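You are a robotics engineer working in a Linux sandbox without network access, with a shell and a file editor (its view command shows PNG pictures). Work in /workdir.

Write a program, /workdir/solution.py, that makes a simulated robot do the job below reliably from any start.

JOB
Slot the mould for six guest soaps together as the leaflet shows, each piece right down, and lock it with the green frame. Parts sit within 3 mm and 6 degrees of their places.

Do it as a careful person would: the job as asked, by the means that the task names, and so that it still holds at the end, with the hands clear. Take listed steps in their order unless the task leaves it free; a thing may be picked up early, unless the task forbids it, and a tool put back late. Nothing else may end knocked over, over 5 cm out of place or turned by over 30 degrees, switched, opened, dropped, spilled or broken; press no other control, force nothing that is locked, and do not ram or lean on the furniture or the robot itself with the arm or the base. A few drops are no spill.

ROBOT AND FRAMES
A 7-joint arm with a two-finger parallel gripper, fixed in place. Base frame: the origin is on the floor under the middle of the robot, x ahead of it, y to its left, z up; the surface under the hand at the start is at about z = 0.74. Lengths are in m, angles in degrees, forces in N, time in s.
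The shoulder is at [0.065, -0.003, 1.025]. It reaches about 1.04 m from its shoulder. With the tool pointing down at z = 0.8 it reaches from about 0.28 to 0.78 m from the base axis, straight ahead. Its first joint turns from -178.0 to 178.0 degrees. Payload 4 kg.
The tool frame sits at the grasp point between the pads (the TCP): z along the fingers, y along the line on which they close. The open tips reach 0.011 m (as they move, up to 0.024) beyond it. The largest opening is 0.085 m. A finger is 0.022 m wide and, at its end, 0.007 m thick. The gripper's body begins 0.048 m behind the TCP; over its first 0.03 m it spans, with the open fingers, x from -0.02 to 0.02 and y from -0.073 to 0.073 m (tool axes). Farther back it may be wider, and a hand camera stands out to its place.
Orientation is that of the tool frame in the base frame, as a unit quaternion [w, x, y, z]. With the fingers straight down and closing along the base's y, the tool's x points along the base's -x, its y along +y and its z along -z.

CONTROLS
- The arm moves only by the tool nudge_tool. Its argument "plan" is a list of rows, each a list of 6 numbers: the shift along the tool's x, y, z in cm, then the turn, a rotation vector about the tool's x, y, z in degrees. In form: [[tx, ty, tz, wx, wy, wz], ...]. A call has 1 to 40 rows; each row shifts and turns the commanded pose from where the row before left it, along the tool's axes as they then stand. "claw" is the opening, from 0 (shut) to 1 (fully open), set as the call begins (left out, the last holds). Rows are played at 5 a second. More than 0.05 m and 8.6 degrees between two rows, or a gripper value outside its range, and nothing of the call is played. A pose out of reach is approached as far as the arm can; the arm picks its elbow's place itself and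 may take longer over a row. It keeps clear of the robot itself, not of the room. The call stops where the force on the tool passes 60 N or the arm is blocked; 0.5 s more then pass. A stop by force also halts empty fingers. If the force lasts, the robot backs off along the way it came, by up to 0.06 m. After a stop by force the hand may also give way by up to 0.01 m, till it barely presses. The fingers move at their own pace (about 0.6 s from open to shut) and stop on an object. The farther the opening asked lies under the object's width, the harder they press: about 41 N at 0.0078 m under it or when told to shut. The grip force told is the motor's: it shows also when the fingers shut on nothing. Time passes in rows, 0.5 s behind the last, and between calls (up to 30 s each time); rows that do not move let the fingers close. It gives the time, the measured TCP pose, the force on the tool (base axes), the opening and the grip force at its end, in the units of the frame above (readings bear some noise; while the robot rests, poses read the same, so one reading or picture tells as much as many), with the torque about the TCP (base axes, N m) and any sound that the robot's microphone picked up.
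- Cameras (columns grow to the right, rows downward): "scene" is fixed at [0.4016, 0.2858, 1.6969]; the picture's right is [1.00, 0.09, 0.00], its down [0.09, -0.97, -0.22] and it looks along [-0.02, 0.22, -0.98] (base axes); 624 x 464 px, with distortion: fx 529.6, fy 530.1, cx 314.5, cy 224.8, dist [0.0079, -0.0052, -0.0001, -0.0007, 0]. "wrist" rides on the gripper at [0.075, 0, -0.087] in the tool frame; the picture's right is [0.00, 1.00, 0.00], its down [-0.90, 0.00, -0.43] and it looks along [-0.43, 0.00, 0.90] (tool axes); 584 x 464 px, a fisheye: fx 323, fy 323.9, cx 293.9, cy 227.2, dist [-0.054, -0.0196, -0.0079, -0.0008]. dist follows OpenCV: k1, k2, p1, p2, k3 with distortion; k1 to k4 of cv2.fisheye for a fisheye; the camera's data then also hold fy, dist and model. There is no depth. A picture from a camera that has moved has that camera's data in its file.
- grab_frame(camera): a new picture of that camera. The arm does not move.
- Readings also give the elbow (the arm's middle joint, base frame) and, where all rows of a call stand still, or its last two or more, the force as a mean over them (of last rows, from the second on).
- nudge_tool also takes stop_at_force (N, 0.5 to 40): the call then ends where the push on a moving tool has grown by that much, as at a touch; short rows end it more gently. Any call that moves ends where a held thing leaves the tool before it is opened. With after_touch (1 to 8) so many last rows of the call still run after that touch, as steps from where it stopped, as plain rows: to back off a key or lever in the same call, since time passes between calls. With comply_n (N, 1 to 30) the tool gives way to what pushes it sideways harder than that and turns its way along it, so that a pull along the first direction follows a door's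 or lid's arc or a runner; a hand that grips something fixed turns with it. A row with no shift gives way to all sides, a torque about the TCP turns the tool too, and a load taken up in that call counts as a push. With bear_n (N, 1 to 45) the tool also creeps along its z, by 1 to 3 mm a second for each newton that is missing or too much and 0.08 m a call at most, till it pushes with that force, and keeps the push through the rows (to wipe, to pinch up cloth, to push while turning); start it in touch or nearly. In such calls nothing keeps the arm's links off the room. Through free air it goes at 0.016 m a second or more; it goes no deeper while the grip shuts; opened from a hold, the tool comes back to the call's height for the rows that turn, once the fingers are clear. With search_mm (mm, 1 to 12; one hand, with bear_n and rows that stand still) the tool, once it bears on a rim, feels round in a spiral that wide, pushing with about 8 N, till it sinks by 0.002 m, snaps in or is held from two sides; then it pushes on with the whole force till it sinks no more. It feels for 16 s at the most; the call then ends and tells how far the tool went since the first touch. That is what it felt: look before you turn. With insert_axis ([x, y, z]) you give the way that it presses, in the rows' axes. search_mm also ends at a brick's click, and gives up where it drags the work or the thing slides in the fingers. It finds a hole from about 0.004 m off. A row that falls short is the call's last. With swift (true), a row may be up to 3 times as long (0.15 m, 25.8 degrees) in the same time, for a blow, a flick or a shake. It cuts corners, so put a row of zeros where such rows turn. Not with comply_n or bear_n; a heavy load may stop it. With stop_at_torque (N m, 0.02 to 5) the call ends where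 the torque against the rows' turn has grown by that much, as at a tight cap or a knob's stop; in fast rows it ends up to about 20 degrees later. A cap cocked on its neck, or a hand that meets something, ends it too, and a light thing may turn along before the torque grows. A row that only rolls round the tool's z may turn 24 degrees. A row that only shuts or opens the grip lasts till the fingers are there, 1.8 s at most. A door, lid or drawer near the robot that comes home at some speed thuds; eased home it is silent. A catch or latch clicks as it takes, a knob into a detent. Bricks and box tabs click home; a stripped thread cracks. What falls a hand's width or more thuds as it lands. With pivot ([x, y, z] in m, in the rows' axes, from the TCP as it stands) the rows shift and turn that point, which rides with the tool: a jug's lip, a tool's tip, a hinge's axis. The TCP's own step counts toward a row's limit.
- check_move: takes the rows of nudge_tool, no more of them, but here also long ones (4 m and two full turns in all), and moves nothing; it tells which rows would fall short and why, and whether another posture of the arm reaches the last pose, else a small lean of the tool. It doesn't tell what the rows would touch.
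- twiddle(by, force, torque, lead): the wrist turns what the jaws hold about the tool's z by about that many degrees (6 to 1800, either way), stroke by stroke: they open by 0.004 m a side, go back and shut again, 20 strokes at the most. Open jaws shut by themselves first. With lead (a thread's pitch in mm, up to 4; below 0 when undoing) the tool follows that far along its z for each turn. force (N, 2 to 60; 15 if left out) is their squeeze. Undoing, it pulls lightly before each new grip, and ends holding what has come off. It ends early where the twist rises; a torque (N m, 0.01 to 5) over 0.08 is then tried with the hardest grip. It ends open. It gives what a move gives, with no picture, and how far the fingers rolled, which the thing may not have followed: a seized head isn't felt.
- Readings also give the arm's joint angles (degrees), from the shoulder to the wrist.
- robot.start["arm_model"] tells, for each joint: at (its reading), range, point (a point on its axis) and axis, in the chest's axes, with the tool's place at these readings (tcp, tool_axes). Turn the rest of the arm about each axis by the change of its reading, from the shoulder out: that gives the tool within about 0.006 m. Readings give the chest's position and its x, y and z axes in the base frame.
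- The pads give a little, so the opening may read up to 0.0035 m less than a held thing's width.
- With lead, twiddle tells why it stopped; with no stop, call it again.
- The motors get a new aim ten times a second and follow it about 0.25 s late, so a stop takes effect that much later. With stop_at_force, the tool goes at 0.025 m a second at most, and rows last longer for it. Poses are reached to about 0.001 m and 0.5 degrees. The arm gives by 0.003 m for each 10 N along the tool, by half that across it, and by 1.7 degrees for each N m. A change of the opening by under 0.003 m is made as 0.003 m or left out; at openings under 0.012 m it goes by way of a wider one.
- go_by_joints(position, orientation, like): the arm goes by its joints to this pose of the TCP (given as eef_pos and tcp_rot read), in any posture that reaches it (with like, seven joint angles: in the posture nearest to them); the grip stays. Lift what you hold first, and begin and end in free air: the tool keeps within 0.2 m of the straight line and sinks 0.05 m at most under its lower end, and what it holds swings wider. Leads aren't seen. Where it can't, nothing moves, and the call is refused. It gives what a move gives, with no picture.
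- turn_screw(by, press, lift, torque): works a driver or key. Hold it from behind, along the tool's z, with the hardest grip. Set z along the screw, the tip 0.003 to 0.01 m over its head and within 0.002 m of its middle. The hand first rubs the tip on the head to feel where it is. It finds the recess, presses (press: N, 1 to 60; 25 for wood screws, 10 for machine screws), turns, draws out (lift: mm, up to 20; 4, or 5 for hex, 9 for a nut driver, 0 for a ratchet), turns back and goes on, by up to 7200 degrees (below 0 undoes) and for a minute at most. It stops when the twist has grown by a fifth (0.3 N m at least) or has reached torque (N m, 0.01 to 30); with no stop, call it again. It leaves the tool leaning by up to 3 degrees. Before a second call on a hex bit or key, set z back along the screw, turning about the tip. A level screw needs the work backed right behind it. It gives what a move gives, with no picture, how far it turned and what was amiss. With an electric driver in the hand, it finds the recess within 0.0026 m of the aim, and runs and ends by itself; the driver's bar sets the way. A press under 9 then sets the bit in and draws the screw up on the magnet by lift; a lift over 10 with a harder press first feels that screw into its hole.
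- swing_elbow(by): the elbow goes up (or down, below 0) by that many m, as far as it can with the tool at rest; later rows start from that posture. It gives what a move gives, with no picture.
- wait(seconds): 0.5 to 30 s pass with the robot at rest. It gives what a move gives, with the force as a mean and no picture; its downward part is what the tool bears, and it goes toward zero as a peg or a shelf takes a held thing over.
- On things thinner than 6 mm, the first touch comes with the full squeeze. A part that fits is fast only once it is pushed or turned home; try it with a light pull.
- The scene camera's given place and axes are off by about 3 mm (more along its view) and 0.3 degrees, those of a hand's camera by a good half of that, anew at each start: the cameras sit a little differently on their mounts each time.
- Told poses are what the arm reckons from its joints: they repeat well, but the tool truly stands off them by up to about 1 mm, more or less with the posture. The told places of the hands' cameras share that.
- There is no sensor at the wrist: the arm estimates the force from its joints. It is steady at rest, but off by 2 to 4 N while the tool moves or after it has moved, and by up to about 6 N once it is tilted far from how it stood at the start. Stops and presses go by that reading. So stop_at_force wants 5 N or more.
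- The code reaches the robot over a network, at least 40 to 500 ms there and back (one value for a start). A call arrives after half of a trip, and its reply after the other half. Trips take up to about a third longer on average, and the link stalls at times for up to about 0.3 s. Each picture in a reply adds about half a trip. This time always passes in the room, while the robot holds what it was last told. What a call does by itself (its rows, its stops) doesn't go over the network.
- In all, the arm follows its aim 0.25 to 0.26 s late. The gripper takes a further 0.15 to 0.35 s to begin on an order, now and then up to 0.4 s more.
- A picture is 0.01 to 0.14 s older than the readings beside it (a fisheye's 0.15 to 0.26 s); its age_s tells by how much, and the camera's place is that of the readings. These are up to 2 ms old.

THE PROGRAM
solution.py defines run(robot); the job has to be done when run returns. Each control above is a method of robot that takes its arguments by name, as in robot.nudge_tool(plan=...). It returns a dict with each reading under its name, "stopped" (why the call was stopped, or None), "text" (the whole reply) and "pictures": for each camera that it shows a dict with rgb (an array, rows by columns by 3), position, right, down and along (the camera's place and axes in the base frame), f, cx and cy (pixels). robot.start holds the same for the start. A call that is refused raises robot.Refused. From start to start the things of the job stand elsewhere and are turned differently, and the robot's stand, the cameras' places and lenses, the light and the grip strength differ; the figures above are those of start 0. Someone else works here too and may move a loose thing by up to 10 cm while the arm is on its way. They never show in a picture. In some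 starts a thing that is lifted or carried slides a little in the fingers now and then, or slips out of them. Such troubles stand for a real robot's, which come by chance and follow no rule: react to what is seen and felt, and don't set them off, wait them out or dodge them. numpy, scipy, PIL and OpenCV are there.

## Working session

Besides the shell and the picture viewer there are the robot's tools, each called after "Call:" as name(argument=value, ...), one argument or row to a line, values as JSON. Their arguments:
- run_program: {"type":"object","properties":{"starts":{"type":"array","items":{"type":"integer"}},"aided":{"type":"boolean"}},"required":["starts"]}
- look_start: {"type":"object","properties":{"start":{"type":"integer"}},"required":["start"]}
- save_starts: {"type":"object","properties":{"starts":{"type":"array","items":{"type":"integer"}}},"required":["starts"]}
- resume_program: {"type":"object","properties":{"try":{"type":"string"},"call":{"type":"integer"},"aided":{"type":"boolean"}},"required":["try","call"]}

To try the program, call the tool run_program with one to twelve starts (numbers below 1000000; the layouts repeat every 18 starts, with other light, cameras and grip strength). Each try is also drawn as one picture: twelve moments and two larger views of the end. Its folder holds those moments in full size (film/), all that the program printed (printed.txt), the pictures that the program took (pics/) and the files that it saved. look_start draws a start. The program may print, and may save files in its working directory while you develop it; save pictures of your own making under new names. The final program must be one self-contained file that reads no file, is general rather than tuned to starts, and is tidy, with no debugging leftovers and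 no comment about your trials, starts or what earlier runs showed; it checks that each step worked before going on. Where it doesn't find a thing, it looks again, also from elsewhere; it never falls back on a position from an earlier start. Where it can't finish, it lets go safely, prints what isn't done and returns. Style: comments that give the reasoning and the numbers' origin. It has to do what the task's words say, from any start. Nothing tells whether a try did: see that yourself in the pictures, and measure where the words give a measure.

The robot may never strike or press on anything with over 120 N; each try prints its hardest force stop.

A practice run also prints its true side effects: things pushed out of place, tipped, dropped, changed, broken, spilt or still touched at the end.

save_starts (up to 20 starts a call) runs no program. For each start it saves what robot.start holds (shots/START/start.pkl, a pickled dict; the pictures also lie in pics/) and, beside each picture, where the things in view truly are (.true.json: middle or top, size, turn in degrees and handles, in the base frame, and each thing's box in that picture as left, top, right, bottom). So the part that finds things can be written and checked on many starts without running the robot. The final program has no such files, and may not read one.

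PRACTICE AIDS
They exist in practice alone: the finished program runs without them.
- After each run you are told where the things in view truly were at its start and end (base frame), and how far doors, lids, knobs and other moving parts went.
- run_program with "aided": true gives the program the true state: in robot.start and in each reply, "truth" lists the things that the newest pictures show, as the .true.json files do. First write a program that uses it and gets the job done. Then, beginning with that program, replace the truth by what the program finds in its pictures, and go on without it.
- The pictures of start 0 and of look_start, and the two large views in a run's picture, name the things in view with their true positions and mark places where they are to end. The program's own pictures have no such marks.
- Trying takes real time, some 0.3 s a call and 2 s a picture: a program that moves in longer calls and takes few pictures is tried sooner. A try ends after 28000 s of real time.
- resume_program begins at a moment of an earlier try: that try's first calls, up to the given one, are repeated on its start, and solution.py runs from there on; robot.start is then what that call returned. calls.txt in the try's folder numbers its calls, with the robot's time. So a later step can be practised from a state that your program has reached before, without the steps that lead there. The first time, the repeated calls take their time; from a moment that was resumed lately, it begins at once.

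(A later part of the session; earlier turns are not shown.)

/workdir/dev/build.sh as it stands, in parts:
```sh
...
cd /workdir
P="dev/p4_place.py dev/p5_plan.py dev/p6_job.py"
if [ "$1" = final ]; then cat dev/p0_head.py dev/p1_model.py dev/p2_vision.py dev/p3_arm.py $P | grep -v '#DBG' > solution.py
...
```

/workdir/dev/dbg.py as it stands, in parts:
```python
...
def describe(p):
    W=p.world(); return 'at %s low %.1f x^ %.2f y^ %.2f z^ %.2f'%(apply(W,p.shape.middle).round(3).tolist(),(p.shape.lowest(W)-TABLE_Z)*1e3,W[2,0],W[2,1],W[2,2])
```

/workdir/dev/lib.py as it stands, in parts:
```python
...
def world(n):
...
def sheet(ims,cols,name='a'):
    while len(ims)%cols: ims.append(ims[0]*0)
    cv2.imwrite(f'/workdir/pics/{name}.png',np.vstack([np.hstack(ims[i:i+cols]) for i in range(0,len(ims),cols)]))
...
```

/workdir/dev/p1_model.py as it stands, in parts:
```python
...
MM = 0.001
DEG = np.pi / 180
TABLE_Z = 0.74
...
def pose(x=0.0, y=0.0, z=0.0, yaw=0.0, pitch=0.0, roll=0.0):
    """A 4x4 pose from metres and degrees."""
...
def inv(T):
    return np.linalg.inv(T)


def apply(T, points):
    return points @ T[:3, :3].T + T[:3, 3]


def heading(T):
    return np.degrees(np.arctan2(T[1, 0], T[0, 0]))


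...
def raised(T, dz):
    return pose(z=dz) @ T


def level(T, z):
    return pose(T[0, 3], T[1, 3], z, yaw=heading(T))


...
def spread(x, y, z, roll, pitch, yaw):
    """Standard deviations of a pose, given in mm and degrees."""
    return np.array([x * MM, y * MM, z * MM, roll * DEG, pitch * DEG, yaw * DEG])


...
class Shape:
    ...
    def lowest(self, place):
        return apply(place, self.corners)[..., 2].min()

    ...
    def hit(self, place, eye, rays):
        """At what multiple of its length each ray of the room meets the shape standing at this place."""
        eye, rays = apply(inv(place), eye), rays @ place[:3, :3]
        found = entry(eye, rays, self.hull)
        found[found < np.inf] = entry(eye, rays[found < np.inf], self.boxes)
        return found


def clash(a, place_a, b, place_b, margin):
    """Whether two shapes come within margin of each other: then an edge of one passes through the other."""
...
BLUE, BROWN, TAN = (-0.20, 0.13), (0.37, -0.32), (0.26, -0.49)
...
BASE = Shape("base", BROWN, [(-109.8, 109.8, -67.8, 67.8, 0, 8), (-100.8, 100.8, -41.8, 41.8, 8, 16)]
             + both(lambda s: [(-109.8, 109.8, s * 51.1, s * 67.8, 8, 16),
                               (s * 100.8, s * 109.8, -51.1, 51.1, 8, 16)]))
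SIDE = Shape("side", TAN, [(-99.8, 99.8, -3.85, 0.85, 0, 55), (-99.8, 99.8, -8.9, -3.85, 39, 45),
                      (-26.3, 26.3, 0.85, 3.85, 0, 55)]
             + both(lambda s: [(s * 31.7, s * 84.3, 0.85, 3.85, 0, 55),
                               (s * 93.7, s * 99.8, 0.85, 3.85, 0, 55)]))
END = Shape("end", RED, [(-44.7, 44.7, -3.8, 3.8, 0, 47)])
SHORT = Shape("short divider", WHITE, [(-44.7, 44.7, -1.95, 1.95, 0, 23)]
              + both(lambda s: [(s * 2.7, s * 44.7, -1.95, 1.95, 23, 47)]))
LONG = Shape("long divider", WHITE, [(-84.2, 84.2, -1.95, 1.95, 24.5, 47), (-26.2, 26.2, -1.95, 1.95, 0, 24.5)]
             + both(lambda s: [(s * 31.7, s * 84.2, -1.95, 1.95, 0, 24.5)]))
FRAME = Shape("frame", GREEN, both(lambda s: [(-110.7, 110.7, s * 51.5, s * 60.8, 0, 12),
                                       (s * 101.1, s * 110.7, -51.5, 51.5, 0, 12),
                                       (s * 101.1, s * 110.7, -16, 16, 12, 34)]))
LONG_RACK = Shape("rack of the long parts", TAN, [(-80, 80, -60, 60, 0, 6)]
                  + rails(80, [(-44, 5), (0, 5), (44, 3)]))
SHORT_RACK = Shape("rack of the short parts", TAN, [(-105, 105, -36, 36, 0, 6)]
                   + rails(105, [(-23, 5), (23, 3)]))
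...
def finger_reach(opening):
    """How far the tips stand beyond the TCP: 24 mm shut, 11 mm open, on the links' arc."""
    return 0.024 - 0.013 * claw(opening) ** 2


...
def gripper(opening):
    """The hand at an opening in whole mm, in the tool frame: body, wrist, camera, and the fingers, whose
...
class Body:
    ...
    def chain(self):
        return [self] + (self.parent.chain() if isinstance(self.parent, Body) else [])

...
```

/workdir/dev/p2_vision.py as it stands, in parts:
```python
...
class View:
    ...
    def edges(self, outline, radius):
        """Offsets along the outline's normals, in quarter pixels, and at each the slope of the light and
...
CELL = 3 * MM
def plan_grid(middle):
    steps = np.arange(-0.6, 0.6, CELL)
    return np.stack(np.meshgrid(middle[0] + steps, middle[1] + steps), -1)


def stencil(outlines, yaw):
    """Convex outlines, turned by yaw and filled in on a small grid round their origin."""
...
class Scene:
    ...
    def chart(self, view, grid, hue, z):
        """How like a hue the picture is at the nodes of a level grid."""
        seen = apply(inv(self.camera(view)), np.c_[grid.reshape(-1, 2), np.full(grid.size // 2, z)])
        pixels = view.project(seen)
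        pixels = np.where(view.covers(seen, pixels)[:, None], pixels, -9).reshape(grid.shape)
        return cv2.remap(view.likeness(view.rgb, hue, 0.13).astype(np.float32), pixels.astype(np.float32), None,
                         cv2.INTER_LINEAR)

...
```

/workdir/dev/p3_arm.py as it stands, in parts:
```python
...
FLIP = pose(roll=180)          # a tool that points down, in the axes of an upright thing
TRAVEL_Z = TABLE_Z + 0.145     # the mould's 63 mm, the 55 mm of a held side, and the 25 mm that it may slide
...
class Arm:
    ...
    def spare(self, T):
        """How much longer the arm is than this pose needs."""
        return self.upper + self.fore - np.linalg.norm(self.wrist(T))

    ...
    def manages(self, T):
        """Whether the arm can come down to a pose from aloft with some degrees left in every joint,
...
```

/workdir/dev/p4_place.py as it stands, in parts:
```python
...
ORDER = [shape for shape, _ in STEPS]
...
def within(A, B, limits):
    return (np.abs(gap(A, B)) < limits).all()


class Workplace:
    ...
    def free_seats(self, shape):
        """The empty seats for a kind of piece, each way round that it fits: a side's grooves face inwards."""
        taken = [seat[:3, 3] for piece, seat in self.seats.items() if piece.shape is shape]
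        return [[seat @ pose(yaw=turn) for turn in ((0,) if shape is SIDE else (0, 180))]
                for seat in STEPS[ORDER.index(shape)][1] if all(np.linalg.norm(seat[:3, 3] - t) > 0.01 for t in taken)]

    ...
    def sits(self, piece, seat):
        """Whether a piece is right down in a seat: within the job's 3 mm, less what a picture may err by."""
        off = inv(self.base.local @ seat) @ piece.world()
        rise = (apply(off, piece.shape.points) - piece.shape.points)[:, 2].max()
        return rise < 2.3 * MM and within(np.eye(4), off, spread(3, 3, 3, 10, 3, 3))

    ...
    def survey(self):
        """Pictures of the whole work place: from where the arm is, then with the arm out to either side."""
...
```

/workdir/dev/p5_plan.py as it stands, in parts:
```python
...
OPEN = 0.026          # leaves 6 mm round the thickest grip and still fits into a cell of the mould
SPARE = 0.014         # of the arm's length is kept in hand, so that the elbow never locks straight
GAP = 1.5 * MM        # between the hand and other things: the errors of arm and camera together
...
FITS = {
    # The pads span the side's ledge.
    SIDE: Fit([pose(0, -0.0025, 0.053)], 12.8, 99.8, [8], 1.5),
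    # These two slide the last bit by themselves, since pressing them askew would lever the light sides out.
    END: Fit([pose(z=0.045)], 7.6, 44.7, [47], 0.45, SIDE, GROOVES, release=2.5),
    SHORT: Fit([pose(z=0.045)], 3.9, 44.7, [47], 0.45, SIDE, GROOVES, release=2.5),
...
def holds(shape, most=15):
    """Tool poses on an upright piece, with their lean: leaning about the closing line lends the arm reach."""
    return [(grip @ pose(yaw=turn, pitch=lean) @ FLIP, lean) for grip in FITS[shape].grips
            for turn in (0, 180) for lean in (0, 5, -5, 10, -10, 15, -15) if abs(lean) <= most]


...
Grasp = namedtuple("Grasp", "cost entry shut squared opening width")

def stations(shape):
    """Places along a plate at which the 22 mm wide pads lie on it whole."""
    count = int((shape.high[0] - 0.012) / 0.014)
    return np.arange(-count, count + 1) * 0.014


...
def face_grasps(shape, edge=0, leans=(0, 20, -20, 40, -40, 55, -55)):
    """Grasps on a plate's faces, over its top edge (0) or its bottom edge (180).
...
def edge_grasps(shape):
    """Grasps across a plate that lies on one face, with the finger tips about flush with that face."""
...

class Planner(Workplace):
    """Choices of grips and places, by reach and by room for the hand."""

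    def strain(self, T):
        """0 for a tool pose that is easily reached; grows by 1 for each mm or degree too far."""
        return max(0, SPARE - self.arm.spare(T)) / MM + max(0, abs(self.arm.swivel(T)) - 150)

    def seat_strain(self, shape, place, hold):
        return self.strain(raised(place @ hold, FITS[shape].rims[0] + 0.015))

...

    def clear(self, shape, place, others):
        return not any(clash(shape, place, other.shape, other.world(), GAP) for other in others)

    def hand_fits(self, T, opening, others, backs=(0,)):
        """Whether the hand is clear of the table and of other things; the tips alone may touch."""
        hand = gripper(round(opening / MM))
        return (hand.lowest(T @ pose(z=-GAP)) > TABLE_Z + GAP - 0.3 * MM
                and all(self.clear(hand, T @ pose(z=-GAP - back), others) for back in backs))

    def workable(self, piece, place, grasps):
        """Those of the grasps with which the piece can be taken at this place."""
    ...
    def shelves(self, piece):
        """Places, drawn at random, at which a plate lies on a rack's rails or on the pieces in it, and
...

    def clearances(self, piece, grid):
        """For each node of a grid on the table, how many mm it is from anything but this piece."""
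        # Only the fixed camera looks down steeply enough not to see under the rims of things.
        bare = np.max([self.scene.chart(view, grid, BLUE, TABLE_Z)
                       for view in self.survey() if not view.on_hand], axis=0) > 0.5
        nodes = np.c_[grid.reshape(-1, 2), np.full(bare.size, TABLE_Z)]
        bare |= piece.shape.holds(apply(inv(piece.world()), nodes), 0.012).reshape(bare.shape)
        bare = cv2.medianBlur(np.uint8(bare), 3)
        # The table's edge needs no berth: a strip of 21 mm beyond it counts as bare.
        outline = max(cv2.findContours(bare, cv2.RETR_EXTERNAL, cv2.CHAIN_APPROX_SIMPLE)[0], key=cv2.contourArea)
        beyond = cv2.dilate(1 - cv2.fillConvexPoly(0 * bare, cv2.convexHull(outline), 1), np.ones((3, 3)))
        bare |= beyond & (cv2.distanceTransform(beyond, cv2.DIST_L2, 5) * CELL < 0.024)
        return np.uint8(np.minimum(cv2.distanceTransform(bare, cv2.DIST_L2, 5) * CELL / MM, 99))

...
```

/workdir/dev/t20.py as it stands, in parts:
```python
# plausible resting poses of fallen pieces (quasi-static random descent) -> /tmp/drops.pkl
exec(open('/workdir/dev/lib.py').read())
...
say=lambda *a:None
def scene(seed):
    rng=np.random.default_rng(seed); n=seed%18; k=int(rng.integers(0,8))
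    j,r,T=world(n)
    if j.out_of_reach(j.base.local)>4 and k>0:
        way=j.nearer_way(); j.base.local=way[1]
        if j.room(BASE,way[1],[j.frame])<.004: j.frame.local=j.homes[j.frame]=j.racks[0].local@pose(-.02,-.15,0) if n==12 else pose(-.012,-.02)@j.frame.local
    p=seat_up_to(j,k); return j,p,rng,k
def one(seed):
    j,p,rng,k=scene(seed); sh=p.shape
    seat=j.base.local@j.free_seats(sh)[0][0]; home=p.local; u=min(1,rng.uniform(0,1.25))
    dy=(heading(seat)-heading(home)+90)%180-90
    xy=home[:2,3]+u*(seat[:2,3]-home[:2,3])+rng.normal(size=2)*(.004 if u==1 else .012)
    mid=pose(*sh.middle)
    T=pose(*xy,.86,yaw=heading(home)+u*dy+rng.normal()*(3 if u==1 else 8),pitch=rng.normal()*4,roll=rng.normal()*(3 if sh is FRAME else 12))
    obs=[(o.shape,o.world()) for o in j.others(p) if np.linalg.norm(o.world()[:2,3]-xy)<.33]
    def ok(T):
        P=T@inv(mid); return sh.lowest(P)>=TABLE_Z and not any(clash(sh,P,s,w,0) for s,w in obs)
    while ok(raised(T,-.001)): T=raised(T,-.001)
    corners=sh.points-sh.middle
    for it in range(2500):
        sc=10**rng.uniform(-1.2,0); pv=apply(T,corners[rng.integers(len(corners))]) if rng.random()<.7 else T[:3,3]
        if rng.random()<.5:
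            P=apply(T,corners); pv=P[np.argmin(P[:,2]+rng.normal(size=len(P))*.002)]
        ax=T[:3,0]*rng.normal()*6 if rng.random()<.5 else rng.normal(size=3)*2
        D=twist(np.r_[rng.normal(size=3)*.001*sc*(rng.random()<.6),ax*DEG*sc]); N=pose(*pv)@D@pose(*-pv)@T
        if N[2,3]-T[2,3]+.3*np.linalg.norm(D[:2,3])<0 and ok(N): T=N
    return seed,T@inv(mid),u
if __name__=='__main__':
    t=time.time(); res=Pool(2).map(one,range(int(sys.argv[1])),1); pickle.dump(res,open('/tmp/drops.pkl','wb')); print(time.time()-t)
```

```bash
cd /workdir; python3 - <<'EOF'
s=open('dev/t20.py').read()
a=s.index('def one(seed)'); b=s.index("if __name__")
s=s[:a]+'''import mujoco
def q(T): return ' '.join(map(str,np.roll(Rotation.from_matrix(T[:3,:3]).as_quat(),1)))
def v3(v): return ' '.join('%.6f'%x for x in v)
def one(seed):
    j,p,rng,k=scene(seed); sh=p.shape
    seat=j.base.local@j.free_seats(sh)[0][0]; home=p.local; u=min(1,rng.uniform(0,1.2))
    dy=(heading(seat)-heading(home)+90)%180-90
    xy=home[:2,3]+u*(seat[:2,3]-home[:2,3])+rng.normal(size=2)*.002
    T=pose(*xy,.835-rng.uniform(0,.008),yaw=heading(home)+u*dy+rng.normal()*1,pitch=rng.normal()*3,roll=rng.normal()*1)
    d=(seat-home)[:2,3]; vel=d/np.linalg.norm(d)*(.14 if u<1 else rng.uniform(0,.08))
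    x='<mujoco><option timestep="0.0005" cone="elliptic"/><default><geom friction="0.5" density="700" solref="0.004 1"/></default><worldbody><geom type="plane" size="2 2 1" pos="0 0 .74"/>'
    movers=[b for b in j.scene.bodies if b not in j.racks]
    for b in j.scene.bodies:
        W=T if b is p else b.world()
        x+='<body pos="%s" quat="%s">'%(v3(W[:3,3]),q(W))+('<freejoint/>' if b in movers else '')
        for lo,hi in b.shape.boxes: x+='<geom type="box" pos="%s" size="%s"/>'%(v3((lo+hi)/2),v3((hi-lo)/2))
        x+='</body>'
    m=mujoco.MjModel.from_xml_string(x+'</worldbody></mujoco>'); D=mujoco.MjData(m); i=movers.index(p)
    D.qvel[6*i:6*i+2]=vel; D.qvel[6*i+3:6*i+6]=rng.normal(size=3)*.3
    mujoco.mj_step(m,D,3000)
    out=[]
    for i,b in enumerate(movers):
        w=D.qpos[7*i:7*i+7]; W=pose(*w[:3]); W[:3,:3]=Rotation.from_quat(np.roll(w[3:],-1)).as_matrix(); out.append(W)
    return seed,out,u
def restore(seed,out):
    j,p,rng,k=scene(seed); movers=[b for b in j.scene.bodies if b not in j.racks]; strays=[]
    for b,W in zip(movers,out):
        if b is p or not within(b.world(),W,spread(3,3,3,9,3,3)):
            if b is j.base: b.local=W; continue
            if b.shape is FRAME and b is not p: b.local=W; continue
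            j.seats.pop(b,None); b.parent,b.local=None,W; strays.append(b)
    return j,p,k,strays
'''+s[b:]
open('dev/t20.py','w').write(s)
EOF
export OMP_NUM_THREADS=1 OPENBLAS_NUM_THREADS=1; python3 dev/t20.py 288
cat > dev/t21.py <<'EOF'
exec(open('/workdir/dev/t20.py').read().split("if __name__")[0])
res=pickle.load(open('/tmp/drops.pkl','rb'))
def ev(r):
    seed,out,u=r; j,p,k,strays=restore(seed,out); sh=p.shape; t=time.process_time()
    if any(j.sits(p,s) for s in chain(*j.free_seats(sh))): return seed,'seated','',0
    if sh is FRAME and within(level(p.local,TABLE_Z),p.local,spread(1,1,2,2,2,1)) or any(within(j.homes[p]@pose(yaw=a),p.local,spread(20,3,2.5,12,2,3)) for a in (0,180)): return seed,'stock','',0
    route='none'
    for name,g in (('face',face_grasps(sh)),)+(() if sh is FRAME else (('edge',edge_grasps(sh)),('head',face_grasps(sh,180)))):
        if next(j.workable(p,p.local,sorted(g,key=lambda g:g.cost)),None): route=name; break
    if route=='none' and hasattr(j,'slide_way'):
        j.clearances=lambda grid:np.full(grid.shape[:2],99,np.uint8)
        w=j.slide_way(p)
        if w[0] is not None: route='slide'
    return seed,route,'%s k%d u%.2f n%d %s'%(sh.name,k,u,len(strays),describe(p)),time.process_time()-t
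if __name__=='__main__':
    sel=[int(a) for a in sys.argv[1:]]
    R=Pool(2).map(ev,[r for r in res if not sel or r[0] in sel],1)
    from collections import Counter
    print(Counter(r[1] for r in R),'max time %.1f'%max(r[3] for r in R), 'knocked others',sum(' n1 ' not in r[2] and r[2]!='' for r in R))
    for r in R:
        if r[1]=='none': print(r[0],r[2])
    pickle.dump(R,open('/tmp/routes.pkl','wb'))
EOF
python3 dev/t21.py | head -70
```

```text
175.2565894126892
Counter({'face': 130, 'none': 87, 'edge': 57, 'seated': 6, 'head': 5, 'stock': 3}) max time 4.0 knocked others 86
4 short divider k5 u0.61 n4 at [0.504, 0.322, 0.763] low 16.0 x^ 0.11 y^ 0.99 z^ 0.00
5 short divider k5 u0.97 n4 at [0.481, 0.446, 0.763] low 16.0 x^ 0.11 y^ 0.99 z^ 0.00
8 short divider k5 u1.00 n3 at [0.507, 0.491, 0.765] low 15.8 x^ 0.16 y^ 0.99 z^ -0.01
12 short divider k4 u1.00 n3 at [0.473, 0.387, 0.782] low 16.0 x^ -0.54 y^ 0.84 z^ -0.00
13 frame k7 u1.00 n1 at [0.448, 0.479, 0.797] low 16.0 x^ 0.00 y^ 0.42 z^ 0.91
14 side k1 u0.43 n3 at [0.444, 0.521, 0.758] low 4.7 x^ 0.02 y^ -0.98 z^ 0.18
15 frame k7 u0.98 n1 at [0.591, 0.423, 0.797] low 16.0 x^ -0.00 y^ -0.42 z^ 0.91
16 short divider k4 u0.52 n1 at [0.623, 0.251, 0.742] low -0.0 x^ -0.00 y^ -1.00 z^ 0.00
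17 short divider k5 u0.19 n1 at [0.71, 0.282, 0.742] low -0.0 x^ 0.00 y^ 1.00 z^ 0.00
18 frame k7 u0.86 n1 at [0.483, 0.5, 0.797] low 16.0 x^ -0.00 y^ 0.42 z^ 0.91
20 frame k7 u0.55 n1 at [0.336, 0.353, 0.788] low -0.0 x^ -0.00 y^ 0.56 z^ 0.83
21 end k2 u0.73 n1 at [0.557, 0.305, 0.752] low -0.0 x^ -0.00 y^ -0.93 z^ -0.36
25 short divider k4 u0.00 n1 at [0.605, 0.152, 0.759] low 6.0 x^ -0.00 y^ 0.89 z^ 0.46
26 long divider k6 u0.28 n1 at [0.375, 0.5, 0.742] low -0.0 x^ -0.00 y^ -1.00 z^ -0.00
30 side k0 u0.51 n2 at [0.485, 0.52, 0.761] low -0.0 x^ -0.00 y^ 0.70 z^ 0.72
36 end k3 u0.48 n2 at [0.466, 0.506, 0.786] low 16.0 x^ 0.45 y^ 0.85 z^ -0.29
40 short divider k4 u0.83 n2 at [0.468, 0.335, 0.786] low 16.0 x^ 0.64 y^ 0.77 z^ 0.00
41 short divider k5 u0.92 n3 at [0.486, 0.439, 0.763] low 16.0 x^ -0.12 y^ 0.99 z^ 0.00
44 short divider k5 u0.31 n1 at [0.554, 0.405, 0.752] low -0.0 x^ 0.10 y^ 0.97 z^ 0.24
54 end k2 u0.62 n1 at [0.585, 0.408, 0.755] low -0.0 x^ 0.10 y^ -0.95 z^ 0.30
66 frame k7 u0.83 n1 at [0.482, 0.456, 0.791] low 6.0 x^ -0.00 y^ 0.51 z^ 0.86
79 side k0 u0.09 n2 at [0.378, 0.459, 0.772] low 6.0 x^ 0.00 y^ -0.57 z^ 0.82
82 short divider k5 u1.00 n4 at [0.452, 0.534, 0.763] low 16.1 x^ 0.11 y^ 0.99 z^ -0.00
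88 short divider k4 u0.84 n1 at [0.558, 0.36, 0.784] low 16.0 x^ 0.60 y^ 0.80 z^ 0.00
90 short divider k5 u0.82 n2 at [0.46, 0.514, 0.783] low 16.0 x^ 0.56 y^ 0.83 z^ -0.00
91 short divider k5 u1.00 n3 at [0.48, 0.494, 0.781] low 16.0 x^ 0.53 y^ 0.85 z^ -0.00
95 end k3 u1.00 n3 at [0.568, 0.324, 0.753] low -0.0 x^ -0.00 y^ 0.92 z^ -0.40
103 short divider k4 u0.27 n1 at [0.462, 0.3, 0.742] low -0.0 x^ -0.00 y^ 1.00 z^ 0.00
110 short divider k4 u0.61 n1 at [0.45, 0.289, 0.742] low -0.0 x^ 0.00 y^ -1.00 z^ 0.00
116 side k1 u1.00 n1 at [0.494, 0.438, 0.76] low 14.7 x^ 0.00 y^ 0.99 z^ 0.16
119 end k3 u0.88 n3 at [0.504, 0.475, 0.783] low 16.0 x^ 0.54 y^ 0.84 z^ 0.00
125 end k3 u0.59 n3 at [0.605, 0.402, 0.783] low 16.0 x^ -0.54 y^ 0.84 z^ 0.00
126 end k2 u1.00 n3 at [0.63, 0.464, 0.754] low -0.0 x^ 0.22 y^ 0.98 z^ -0.00
127 short divider k4 u0.25 n1 at [0.559, 0.32, 0.751] low -0.0 x^ -0.20 y^ 0.98 z^ 0.03
129 short divider k4 u0.28 n1 at [0.582, 0.236, 0.749] low -0.0 x^ 0.00 y^ 0.96 z^ 0.29
133 short divider k4 u0.61 n1 at [0.598, 0.294, 0.78] low 16.0 x^ -0.00 y^ 0.12 z^ 0.99
134 long divider k6 u0.61 n1 at [0.392, 0.509, 0.742] low -0.0 x^ 0.00 y^ 1.00 z^ -0.00
135 end k3 u0.34 n3 at [0.547, 0.36, 0.784] low 16.0 x^ -0.55 y^ 0.84 z^ -0.00
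137 end k3 u0.33 n2 at [0.598, 0.357, 0.785] low 16.0 x^ 0.57 y^ 0.82 z^ 0.03
138 short divider k5 u0.94 n2 at [0.571, 0.43, 0.783] low 16.0 x^ 0.56 y^ -0.83 z^ -0.00
139 end k3 u0.69 n2 at [0.391, 0.49, 0.784] low 16.0 x^ 0.56 y^ 0.83 z^ -0.00
140 short divider k5 u0.75 n3 at [0.561, 0.458, 0.782] low 16.0 x^ -0.53 y^ 0.85 z^ -0.00
141 end k3 u1.00 n3 at [0.541, 0.479, 0.769] low 15.7 x^ 0.19 y^ -0.98 z^ -0.02
142 side k0 u0.13 n2 at [0.375, 0.454, 0.772] low 6.0 x^ -0.00 y^ -0.55 z^ 0.83
146 frame k7 u0.45 n1 at [0.329, 0.341, 0.788] low -0.0 x^ 0.00 y^ 0.56 z^ 0.83
152 short divider k5 u0.31 n1 at [0.552, 0.402, 0.752] low -0.0 x^ 0.10 y^ 0.97 z^ 0.24
153 short divider k5 u0.65 n1 at [0.557, 0.335, 0.784] low 16.0 x^ -0.60 y^ -0.80 z^ -0.00
154 end k2 u0.79 n1 at [0.528, 0.491, 0.76] low 16.0 x^ 0.00 y^ 1.00 z^ 0.00
157 side k0 u1.00 n1 at [0.396, 0.409, 0.759] low -0.0 x^ 0.00 y^ -0.88 z^ -0.48
158 end k3 u0.93 n3 at [0.454, 0.542, 0.753] low -0.0 x^ 0.00 y^ -0.91 z^ -0.40
162 short divider k4 u0.28 n1 at [0.524, 0.363, 0.753] low -0.0 x^ -0.06 y^ 0.94 z^ 0.34
165 short divider k4 u0.69 n1 at [0.565, 0.233, 0.75] low -0.0 x^ -0.00 y^ -0.93 z^ 0.37
177 short divider k5 u0.38 n1 at [0.659, 0.334, 0.763] low -0.0 x^ -0.00 y^ 0.37 z^ 0.93
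180 side k1 u0.80 n1 at [0.486, 0.602, 0.759] low -0.0 x^ 0.10 y^ 0.98 z^ -0.17
184 end k2 u0.70 n1 at [0.549, 0.236, 0.747] low -0.0 x^ 0.00 y^ -0.99 z^ 0.13
185 end k2 u0.64 n2 at [0.526, 0.422, 0.79] low 16.0 x^ 0.47 y^ -0.78 z^ 0.41
187 short divider k4 u0.42 n1 at [0.594, 0.264, 0.751] low -0.0 x^ -0.04 y^ 0.95 z^ 0.30
189 end k3 u0.17 n1 at [0.592, 0.294, 0.763] low -0.0 x^ -0.00 y^ 0.45 z^ 0.89
190 end k2 u0.10 n1 at [0.508, 0.355, 0.744] low -0.0 x^ 0.00 y^ 1.00 z^ -0.00
193 short divider k5 u0.30 n1 at [0.503, 0.368, 0.761] low -0.0 x^ 0.00 y^ 0.54 z^ 0.84
201 end k2 u0.64 n1 at [0.562, 0.294, 0.75] low -0.0 x^ 0.08 y^ -0.99 z^ 0.11
204 short divider k5 u0.97 n3 at [0.523, 0.406, 0.783] low 16.0 x^ -0.54 y^ 0.84 z^ 0.04
213 side k1 u0.85 n1 at [0.635, 0.463, 0.762] low -0.0 x^ 0.08 y^ -0.95 z^ -0.28
216 frame k7 u0.88 n1 at [0.485, 0.505, 0.797] low 16.0 x^ 0.00 y^ 0.42 z^ 0.91
217 short divider k5 u0.87 n3 at [0.495, 0.482, 0.781] low 16.0 x^ 0.53 y^ 0.85 z^ -0.00
218 short divider k4 u0.72 n1 at [0.398, 0.39, 0.785] low 16.0 x^ 0.47 y^ 0.84 z^ -0.28
221 end k2 u0.32 n1 at [0.489, 0.289, 0.75] low -0.0 x^ 0.00 y^ -0.97 z^ -0.26
224 long divider k6 u0.30 n1 at [0.377, 0.493, 0.742] low -0.0 x^ -0.00 y^ -1.00 z^ -0.00
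225 long divider k6 u0.52 n1 at [0.416, 0.411, 0.753] low -0.0 x^ -0.05 y^ -0.95 z^ 0.29
```

```bash
cd /workdir; mkdir -p dev_old21; cp dev/p*.py dev_old21/; python3 - <<'EOF'
s=open('dev/p5_plan.py').read()
a=s.index('def stations(shape)'); b=s.index('class Planner')
s=s[:a]+'''def stations(half):
    """Places along an edge of this half length at which the 22 mm wide pads lie on it whole."""
    count = int((half - 0.009) / 0.014)
    return np.arange(-count, count + 1) * 0.014


@lru_cache(maxsize=None)
def face_grasps(shape, edge=0, leans=(0, 20, -20, 40, -40, 55, -55)):
    """Grasps on a plate's faces, over its top edge (0), an end (90, -90) or its bottom edge (180).

    The hand is too bulky to come in level at a plate that lies flat. So it may come in askew, with one
    finger 3 mm under the edge, and scoop the edge up before it shuts.
    """
    half, reach = (shape.high[0], shape.middle[2])[::-1 if edge % 180 else 1]
    width, rim = FITS[shape].thickness, pose(z=shape.middle[2], pitch=edge) @ pose(z=reach)
    styles = [(0, OPEN, 0), (0, width + 0.008, 2)] + [(skew, 0.03, abs(skew) / 10) for skew in (15, -15, 30, -30)]
    grasps = []
    for along, lean, turn in product(stations(half), leans, (0, 180)):
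        line, tool = rim @ pose(x=along, pitch=lean), pose(yaw=turn) @ FLIP
        for (skew, opening, cost), depth in product(styles, (0.024, 0.016, 0.013)):
            back = finger_reach(opening) - depth
            squared = entry = line @ pose(0, shape.middle[1], back) @ tool
            if skew:
                aside = np.sign(skew) * (shape.high[1] + 0.003 - opening / 2)
                entry = line @ pose(roll=skew) @ pose(0, aside, back) @ tool
            grasps.append(Grasp(cost + abs(along) * 100 + abs(lean) / 10 + (0.024 - depth) * 500,
                                entry, pose(y=-0.5 * MM * skew) @ entry, squared, opening, width))
    return grasps


@lru_cache(maxsize=None)
def edge_grasps(shape, leans=(0,), overs=(0, -1), rooms=(14, 7)):
    """Grasps across a plate's edges, with the tips so many mm past its far face and so much room between."""
    half, face, width = shape.high
    grasps = []
    for along, side, turn, lean, over, room in product(stations(half), (0, 180), (0, 180), leans, overs, rooms):
        hold = (pose(along, 0, width / 2, yaw=side, roll=-90) @ pose(pitch=lean)
                @ pose(z=finger_reach(width) - face - over * MM, yaw=turn) @ FLIP)
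        grasps.append(Grasp(abs(along) * 100 + abs(lean) / 10 - over - room / 5, hold, hold, hold, width + room * MM, width))
    return grasps


def frame_grasps():
    """Grasps on the frame's tabs, or else on its long bars."""
    tabs = [(abs(lean) / 5, hold) for hold, lean in holds(FRAME)]
    bars = [(4 + abs(along) * 50, pose(along, side * 0.0562, 0.025, yaw=turn) @ FLIP)
            for along, side, turn in product(stations(0.09), (1, -1), (0, 180))]
    return [Grasp(cost + extra, hold, hold, hold, opening, FITS[FRAME].thickness)
            for cost, hold in tabs + bars for opening, extra in ((OPEN, 0), (0.017, 2))]


def lying(shape, up):
    """A plate with its middle over the origin and its y axis up (1) or down (-1).
    A side that lies on its ledge, 39 mm from its bottom edge, slants."""
    slant = np.arctan2(shape.low[1] + shape.high[1], 0.039) / DEG * (up > 0)
    T = pose(pitch=slant) @ pose(yaw=90, roll=90 * up) @ pose(z=-shape.middle[2])
    return raised(T, -shape.lowest(T))


def laid(shape, grasp):
    """The stances in which a plate in this grasp comes nearest to lying flat, with the hand 40 degrees up."""
    stances = []
    for T in lying(shape, 1), lying(shape, -1):
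        x, y, z = (T @ grasp.squared)[:3, 2]
        if z < 0.2:
            bearing = pose(yaw=np.arctan2(y, x) / DEG)
            T = bearing @ pose(pitch=max(0, 40 + np.arcsin(z) / DEG)) @ inv(bearing) @ T
            stances.append(raised(T, -min(shape.lowest(T), gripper(round(grasp.width / MM)).lowest(T @ grasp.squared))))
    return stances


'''+s[b:]
a=s.index('    def clearances')
s=s[:a]+'''    def clearances(self):
        """A grid on the table, and for each node how many mm it is from any unknown thing."""
        grid = plan_grid(self.base.local[:2, 3])
        # Only the fixed camera looks down steeply enough not to see under the rims of things.
        views = [view for view in self.survey() if not view.on_hand]
        bare = np.max([self.scene.chart(view, grid, BLUE, TABLE_Z) for view in views], axis=0) > 0.5
        eye = views[0].told[:3, 3]
        rays = np.c_[grid.reshape(-1, 2), np.full(bare.size, TABLE_Z)] - eye
        known = np.any([body.shape.hit(body.world(), eye, rays) < 1 for body in self.scene.bodies], axis=0)
        bare = cv2.medianBlur(bare | cv2.dilate(np.uint8(known).reshape(bare.shape), np.ones((7, 7))), 3)
        # The table's edge needs no berth: a strip of 21 mm beyond it counts as bare.
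        outline = max(cv2.findContours(bare, cv2.RETR_EXTERNAL, cv2.CHAIN_APPROX_SIMPLE)[0], key=cv2.contourArea)
        beyond = cv2.dilate(1 - cv2.fillConvexPoly(0 * bare, cv2.convexHull(outline), 1), np.ones((3, 3)))
        bare |= beyond & (cv2.distanceTransform(beyond, cv2.DIST_L2, 5) * CELL < 0.024)
        return grid, np.uint8(np.minimum(cv2.distanceTransform(bare, cv2.DIST_L2, 5) * CELL / MM, 99))

    def bare_places(self, piece, stances, table, avoid=()):
        """Places on the bare table for a piece in one of these stances: roomy ones near its home first."""
        shape, home, (grid, clearances), options = piece.shape, self.homes[piece], table, []
        for stance, turn in product(stances, range(-180, 180, 10)):
            turned = pose(z=TABLE_Z, yaw=heading(home) + turn) @ stance
            room = cv2.erode(clearances, np.uint8(stencil([apply(turned, shape.points)[:, :2]], 0)))[::3, ::3]
            # The fixed camera errs by about 5 mm; from 18 mm on, more room is no better.
            spots, lack = grid[::3, ::3][room > 5], 18 - np.minimum(room[room > 5], 18)
            costs = np.linalg.norm(spots - home[:2, 3], axis=1) + abs(turn) * 0.5 * MM + lack * 0.05
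            options += zip(costs, spots, [turned] * len(spots))
        # A plate needs room for the fingers at its edges.
        others, berth = self.others(piece) + list(avoid), 0.01 if shape is FRAME else 0.025
        for _, spot, turned in sorted(options, key=lambda o: o[0]):
            place = pose(*spot) @ turned
            if self.easily_reached(spot) and self.room(shape, place, others) > berth:
                yield place

    def routes(self, piece, avoid):
        """Lots of grasps on a stray, each with the places to which they should take it, the best first.

        Taken over its top edge, a plate can be stood in its rack. One that lies flat is first taken by its
        edges and laid on a shelf. One that can be taken in neither way is first laid flat on the table.
        """
        def some(grasps):
            # A little chance in the order keeps a grasp that has failed from being tried for ever.
            grasps = sorted(grasps, key=lambda g: g.cost + self.rng.uniform(0, 1))
            grasps = list(islice(self.workable(piece, piece.local, grasps), 20))
            say("   grasps", np.array([g.cost for g in grasps]))  #DBG
            return grasps

        shape = piece.shape
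        if shape is FRAME:
            if grasps := some(frame_grasps()):
                yield grasps, self.bare_places(piece, [np.eye(4)], self.clearances(), avoid)
            return
        yield some(face_grasps(shape)), [self.homes[piece] @ pose(yaw=turn) for turn in (0, 180)]
        if grasps := some(edge_grasps(shape)):
            yield grasps, self.shelves(piece)
        if grasps := some(chain(edge_grasps(shape, (0, 20, -20, 40, -40), (0, 5)),
                                *(face_grasps(shape, edge) for edge in (0, 90, -90, 180)))):
            table = self.clearances()
            for grasp in grasps[:5]:
                yield [grasp], self.bare_places(piece, laid(shape, grasp), table)

    def way_back(self, piece, avoid):
        """A grasp on a stray, and a place for it that brings it nearer to being in stock."""
        others = self.others(piece)
        for grasps, places in self.routes(piece, avoid):
            for place, grasp in product(islice(places, 200), grasps):
                tool = place @ grasp.squared
                if self.arm.manages(tool) and self.hand_fits(tool, grasp.opening, others, (0, 0.02)):
                    return grasp, place
        return None, None

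    def way_out(self, piece):
        """For a plate that is hemmed in: where the shut tips can press on its upper face, and the shortest
        free slide to a place on the table at which there is room for the fingers at its edges."""
        shape, place, others = piece.shape, piece.local, self.others(piece)
        if shape is FRAME or abs(place[2, 1]) < 0.55:
            return None, None
        up, (grid, clearances) = np.sign(place[2, 1]), self.clearances()
        flat = pose(*apply(place, shape.middle)[:2], TABLE_Z, yaw=heading(place) - 90) @ lying(shape, up)
        presses = [pose(*apply(place, [along, up * shape.high[1], shape.middle[2]]), heading(place) + turn, lean)
                   @ FLIP @ pose(z=-finger_reach(0)) for lean in (0, 20, -20)
                   for along in sorted(stations(shape.high[0] / 2), key=abs) for turn in (90, -90, 0, 180)]
        presses = [T for T in presses if self.arm.manages(T) and self.hand_fits(T, 0, others, (0, 0.02))]
        # For each bearing, the presses that have had room so far.
        ways = {heading(place) + bearing: presses for bearing in range(0, 360, 10)}
        for length, bearing in product(np.arange(0.01, 0.2, 0.01), ways):
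            shift = pose(*pose(yaw=bearing)[:2, 0] * length)
            column, row = np.clip((apply(shift @ place, shape.points)[:, :2] - grid[0, 0]) / CELL, 0, len(grid) - 1).T
            # It may brush along what it touches.
            free = (ways[bearing] and clearances[row.astype(int), column.astype(int)].min() > 0
                    and self.clear(shape, raised(shift @ place, MM), others, -MM))
            ways[bearing] = [T for T in ways[bearing] if free and self.hand_fits(shift @ T, 0, others)]
            if (ways[bearing] and self.clear(shape, shift @ flat, others, -MM)
                    and any(self.workable(piece, shift @ flat, edge_grasps(shape, overs=(0,), rooms=(20,))))):
                return ways[bearing][0], shift
        return None, None
'''
s=s.replace('''    def clear(self, shape, place, others):
        return not any(clash(shape, place, other.shape, other.world(), GAP) for other in others)''','''    def clear(self, shape, place, others, margin=GAP):
        return not any(clash(shape, place, other.shape, other.world(), margin) for other in others)''')
s=s.replace('''    def seat_strain(self''','''    def easily_reached(self, spot):
        return np.linalg.norm(spot - self.arm.shoulder[:2]) > 0.3 and self.arm.spare(pose(*spot, TRAVEL_Z) @ FLIP) > SPARE

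    def seat_strain(self''')
open('dev/p5_plan.py','w').write(s)
EOF
cat > dev/t21.py <<'EOF'
exec(open('/workdir/dev/t20.py').read().split("if __name__")[0])
res=pickle.load(open('/tmp/drops.pkl','rb'))
def fake_table(j):
    def f():
        grid=plan_grid(j.base.local[:2,3]); R=inv(j.racks[0].local); R2=j.racks[0].local
        # work area: table edge 0.14 before the long rack's middle, leaflet 0.2 behind; nothing else
        rad=(j.base.local[:2,3]-j.arm.shoulder[:2]); ax=R2[:2,0]*np.sign(R2[:2,0]@rad)
        d=(grid-R2[:2,3])@ax
        return grid,np.uint8(np.clip(np.minimum(d+.15,.22-d)*1e3,0,99))
    return f
def route_of(j,p):
    g,place=j.way_back(p,[])
    if g is not None:
        if p.shape is FRAME: return 'frame'
        return 'rack' if place[2,2]>.95 and abs(place[2,3]-.746)<.002 else 'shelf' if p.shape.lowest(place)>.756 else 'table'
    if j.way_out(p)[0] is not None: return 'slide'
def ev(r):
    seed,out,u=r; j,p,k,strays=restore(seed,out); j.clearances=fake_table(j); t=time.process_time(); log=[]
    d='%s k%d u%.2f n%d %s'%(p.shape.name,k,u,len(strays),describe(p))
    for s in list(strays):
        seat=next((q for q in chain(*j.free_seats(s.shape)) if j.sits(s,q)),None)
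        if seat is not None: j.seats[s]=seat; s.local,s.parent=inv(j.base.local)@s.local,j.base; strays.remove(s); log.append('seated')
        elif s.shape is FRAME and within(level(s.local,TABLE_Z),s.local,spread(1,1,2,2,2,1)) or any(within(j.homes[s]@pose(yaw=a),s.local,spread(20,3,2.5,12,2,3)) for a in (0,180)): strays.remove(s); log.append('stock')
    while strays:
        for s in sorted(strays,key=lambda p:-apply(p.local,p.shape.middle)[2]):
            r=route_of(j,s)
            if r: log.append(r); s.local=j.homes[s]; strays.remove(s); break
        else:
            if not j.seats: log.append('none'); d+=' || '+strays[0].shape.name+' '+describe(strays[0]); break
            s=max(j.seats,key=lambda p:ORDER.index(p.shape)); j.seats.pop(s); s.local,s.parent=j.homes[s],None; log.append('out')
    return seed,log,d,time.process_time()-t
if __name__=='__main__':
    sel=[int(a) for a in sys.argv[1:]]
    R=Pool(2).map(ev,[r for r in res if not sel or r[0] in sel],1)
    from collections import Counter
    print(Counter(x for r in R for x in r[1]),'max time %.1f'%max(r[3] for r in R))
    print(Counter('none' if 'none' in r[1] else 'out' if 'out' in r[1] else 'ok' for r in R))
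    for r in R:
        if 'none' in r[1] or 'out' in r[1] or sel: print(r[0],r[2],' '.join(r[1]),'%.0fs'%r[3])
    pickle.dump(R,open('/tmp/routes.pkl','wb'))
EOF
export OMP_NUM_THREADS=1 OPENBLAS_NUM_THREADS=1; python3 - <<'EOF'
exec(open('/workdir/dev/lib.py').read())
old={}; exec(open('/workdir/dev_old21/p5_plan.py').read().split('def lying')[1].split('class Planner')[0].join(['def lying','']),globals(),old)
for sh in (SIDE,END):
    for up in (1,-1): print(old['lying'](sh,up)[:3].round(3).tolist(),lying(sh,up)[:3].round(3).tolist())
EOF
time python3 dev/t21.py 4 12 13 14 16 17 20 21 25 26 30 36
```

```text
[[0.0, -0.128, 0.992, -0.027], [1.0, 0.0, 0.0, 0.0], [-0.0, 0.992, 0.128, 0.004]] [[0.0, -0.128, 0.992, -0.027], [1.0, 0.0, -0.0, 0.0], [0.0, 0.992, 0.128, 0.004]]
[[0.0, 0.0, 1.0, -0.028], [-1.0, 0.0, 0.0, 0.0], [-0.0, -1.0, 0.0, 0.004]] [[0.0, -0.0, -1.0, 0.028], [1.0, 0.0, 0.0, -0.0], [0.0, -1.0, 0.0, 0.004]]
[[0.0, -0.0, 1.0, -0.024], [1.0, 0.0, 0.0, 0.0], [-0.0, 1.0, 0.0, 0.004]] [[0.0, -0.0, 1.0, -0.024], [1.0, 0.0, -0.0, 0.0], [0.0, 1.0, 0.0, 0.004]]
[[0.0, 0.0, 1.0, -0.024], [-1.0, 0.0, 0.0, 0.0], [-0.0, -1.0, 0.0, 0.004]] [[0.0, -0.0, -1.0, 0.024], [1.0, 0.0, 0.0, -0.0], [0.0, -1.0, 0.0, 0.004]]
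Counter({'out': 23, 'rack': 7, 'none': 6, 'slide': 4, 'stock': 2, 'shelf': 1, 'table': 1}) max time 17.1
Counter({'none': 6, 'ok': 5, 'out': 1})
4 short divider k5 u0.61 n4 at [0.504, 0.322, 0.763] low 16.0 x^ 0.11 y^ 0.99 z^ 0.00 rack rack rack out shelf 17s
12 short divider k4 u1.00 n3 at [0.473, 0.387, 0.782] low 16.0 x^ -0.54 y^ 0.84 z^ -0.00 rack slide rack 8s
13 frame k7 u1.00 n1 at [0.448, 0.479, 0.797] low 16.0 x^ 0.00 y^ 0.42 z^ 0.91 || frame at [0.448, 0.479, 0.797] low 16.0 x^ 0.00 y^ 0.42 z^ 0.91 out out out out out out out none 1s
14 side k1 u0.43 n3 at [0.444, 0.521, 0.758] low 4.7 x^ 0.02 y^ -0.98 z^ 0.18 || side at [0.444, 0.521, 0.758] low 4.7 x^ 0.02 y^ -0.98 z^ 0.18 stock rack none 4s
16 short divider k4 u0.52 n1 at [0.623, 0.251, 0.742] low -0.0 x^ -0.00 y^ -1.00 z^ 0.00 || short divider at [0.623, 0.251, 0.742] low -0.0 x^ -0.00 y^ -1.00 z^ 0.00 out out out out none 8s
17 short divider k5 u0.19 n1 at [0.71, 0.282, 0.742] low -0.0 x^ 0.00 y^ 1.00 z^ 0.00 slide 2s
20 frame k7 u0.55 n1 at [0.336, 0.353, 0.788] low -0.0 x^ -0.00 y^ 0.56 z^ 0.83 || frame at [0.336, 0.353, 0.788] low -0.0 x^ -0.00 y^ 0.56 z^ 0.83 out out out out out out out none 2s
21 end k2 u0.73 n1 at [0.557, 0.305, 0.752] low -0.0 x^ -0.00 y^ -0.93 z^ -0.36 slide 2s
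25 short divider k4 u0.00 n1 at [0.605, 0.152, 0.759] low 6.0 x^ -0.00 y^ 0.89 z^ 0.46 || short divider at [0.605, 0.152, 0.759] low 6.0 x^ -0.00 y^ 0.89 z^ 0.46 out out out out none 9s
26 long divider k6 u0.28 n1 at [0.375, 0.5, 0.742] low -0.0 x^ -0.00 y^ -1.00 z^ -0.00 slide 5s
30 side k0 u0.51 n2 at [0.485, 0.52, 0.761] low -0.0 x^ -0.00 y^ 0.70 z^ 0.72 || side at [0.485, 0.52, 0.761] low -0.0 x^ -0.00 y^ 0.70 z^ 0.72 stock none 7s
36 end k3 u0.48 n2 at [0.466, 0.506, 0.786] low 16.0 x^ 0.45 y^ 0.85 z^ -0.29 table rack 11s
real	0m45.846s
user	1m21.983s
sys	0m0.417s
```

```bash
cd /workdir; cat > dev/t22.py <<'EOF'
exec(open('/workdir/dev/t21.py').read().split("if __name__")[0])
def render(items,at,az=225,el=55,size=.36,n=330):
    cam=pose(*at,yaw=az,pitch=-el)@pose(x=.9); eye=cam[:3,3]
    u=np.linspace(-size/2,size/2,n); P=apply(cam@pose(x=-.9),np.stack([np.zeros((n,n)),*np.meshgrid(u,-u)],-1).reshape(-1,3)); rays=P-eye
    depth=(TABLE_Z-eye[2])/rays[:,2]; col=np.tile([200,160,120.],(len(rays),1))
    for sh,W,c in items:
        h=sh.hit(W,eye,rays); m=h<depth; col[m]=c; depth=np.minimum(depth,h)
    X=(eye+rays*depth[:,None]).reshape(n,n,3); N=np.cross(np.gradient(X,axis=0),np.gradient(X,axis=1)); N/=np.linalg.norm(N,axis=2,keepdims=True)+1e-12
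    l=np.array([-.5,-.2,.84]); return np.uint8(col.reshape(n,n,3)*(.35+.65*np.abs(N@l))[...,None])
COL={BASE:(60,90,150),SIDE:(90,180,230),END:(70,70,240),SHORT:(250,250,250),LONG:(250,250,250),FRAME:(80,200,80),LONG_RACK:(60,140,180),SHORT_RACK:(60,140,180)}
if __name__=='__main__':
    ims=[]
    for seed in map(int,sys.argv[1:]):
        j,p,k,strays=restore(seed,res[seed][1])
        im=render([(b.shape,b.world(),(255,120,255) if b is p else COL[b.shape]) for b in j.scene.bodies],apply(p.local,p.shape.middle))
        ims.append(cv2.putText(im,str(seed),(5,22),0,.7,(0,0,0),2))
    sheet(ims,min(5,len(ims)))
EOF
python3 dev/t22.py 13 14 16 20 25 30 12 4 79 133
```

```text
Traceback (most recent call last):
  File "/workdir/dev/t22.py", line 1, in <module>
    exec(open('/workdir/dev/t21.py').read().split("if __name__")[0])
    ~~~~^^^^^^^^^^^^^^^^^^^^^^^^^^^^^^^^^^^^^^^^^^^^^^^^^^^^^^^^^^^^
  File "<string>", line 1
    exec(open('/workdir/dev/t20.py').read().split("
                                                  ^
SyntaxError: unterminated string literal (detected at line 1)
```

View /workdir/pics/a.png

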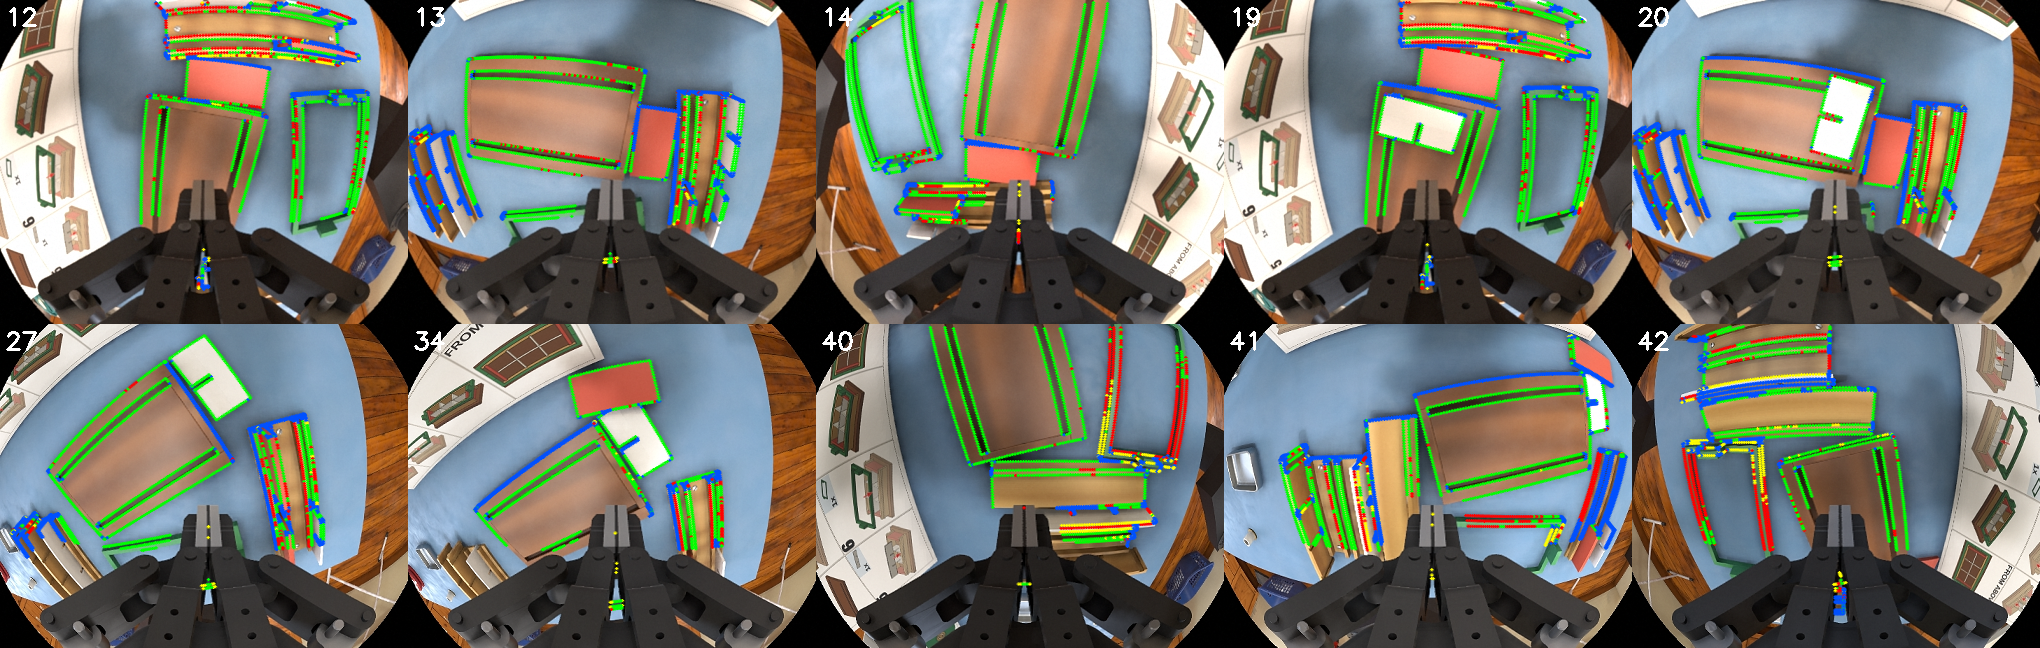

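```bash
cd /workdir; sed -i '1s/.*/exec(open("\/workdir\/dev\/t21.py").read().split("\\nif __name__")[0])/' dev/t22.py; python3 dev/t22.py 13 14 16 20 25 30 12 4 79 133
```

```text
(no output)
```

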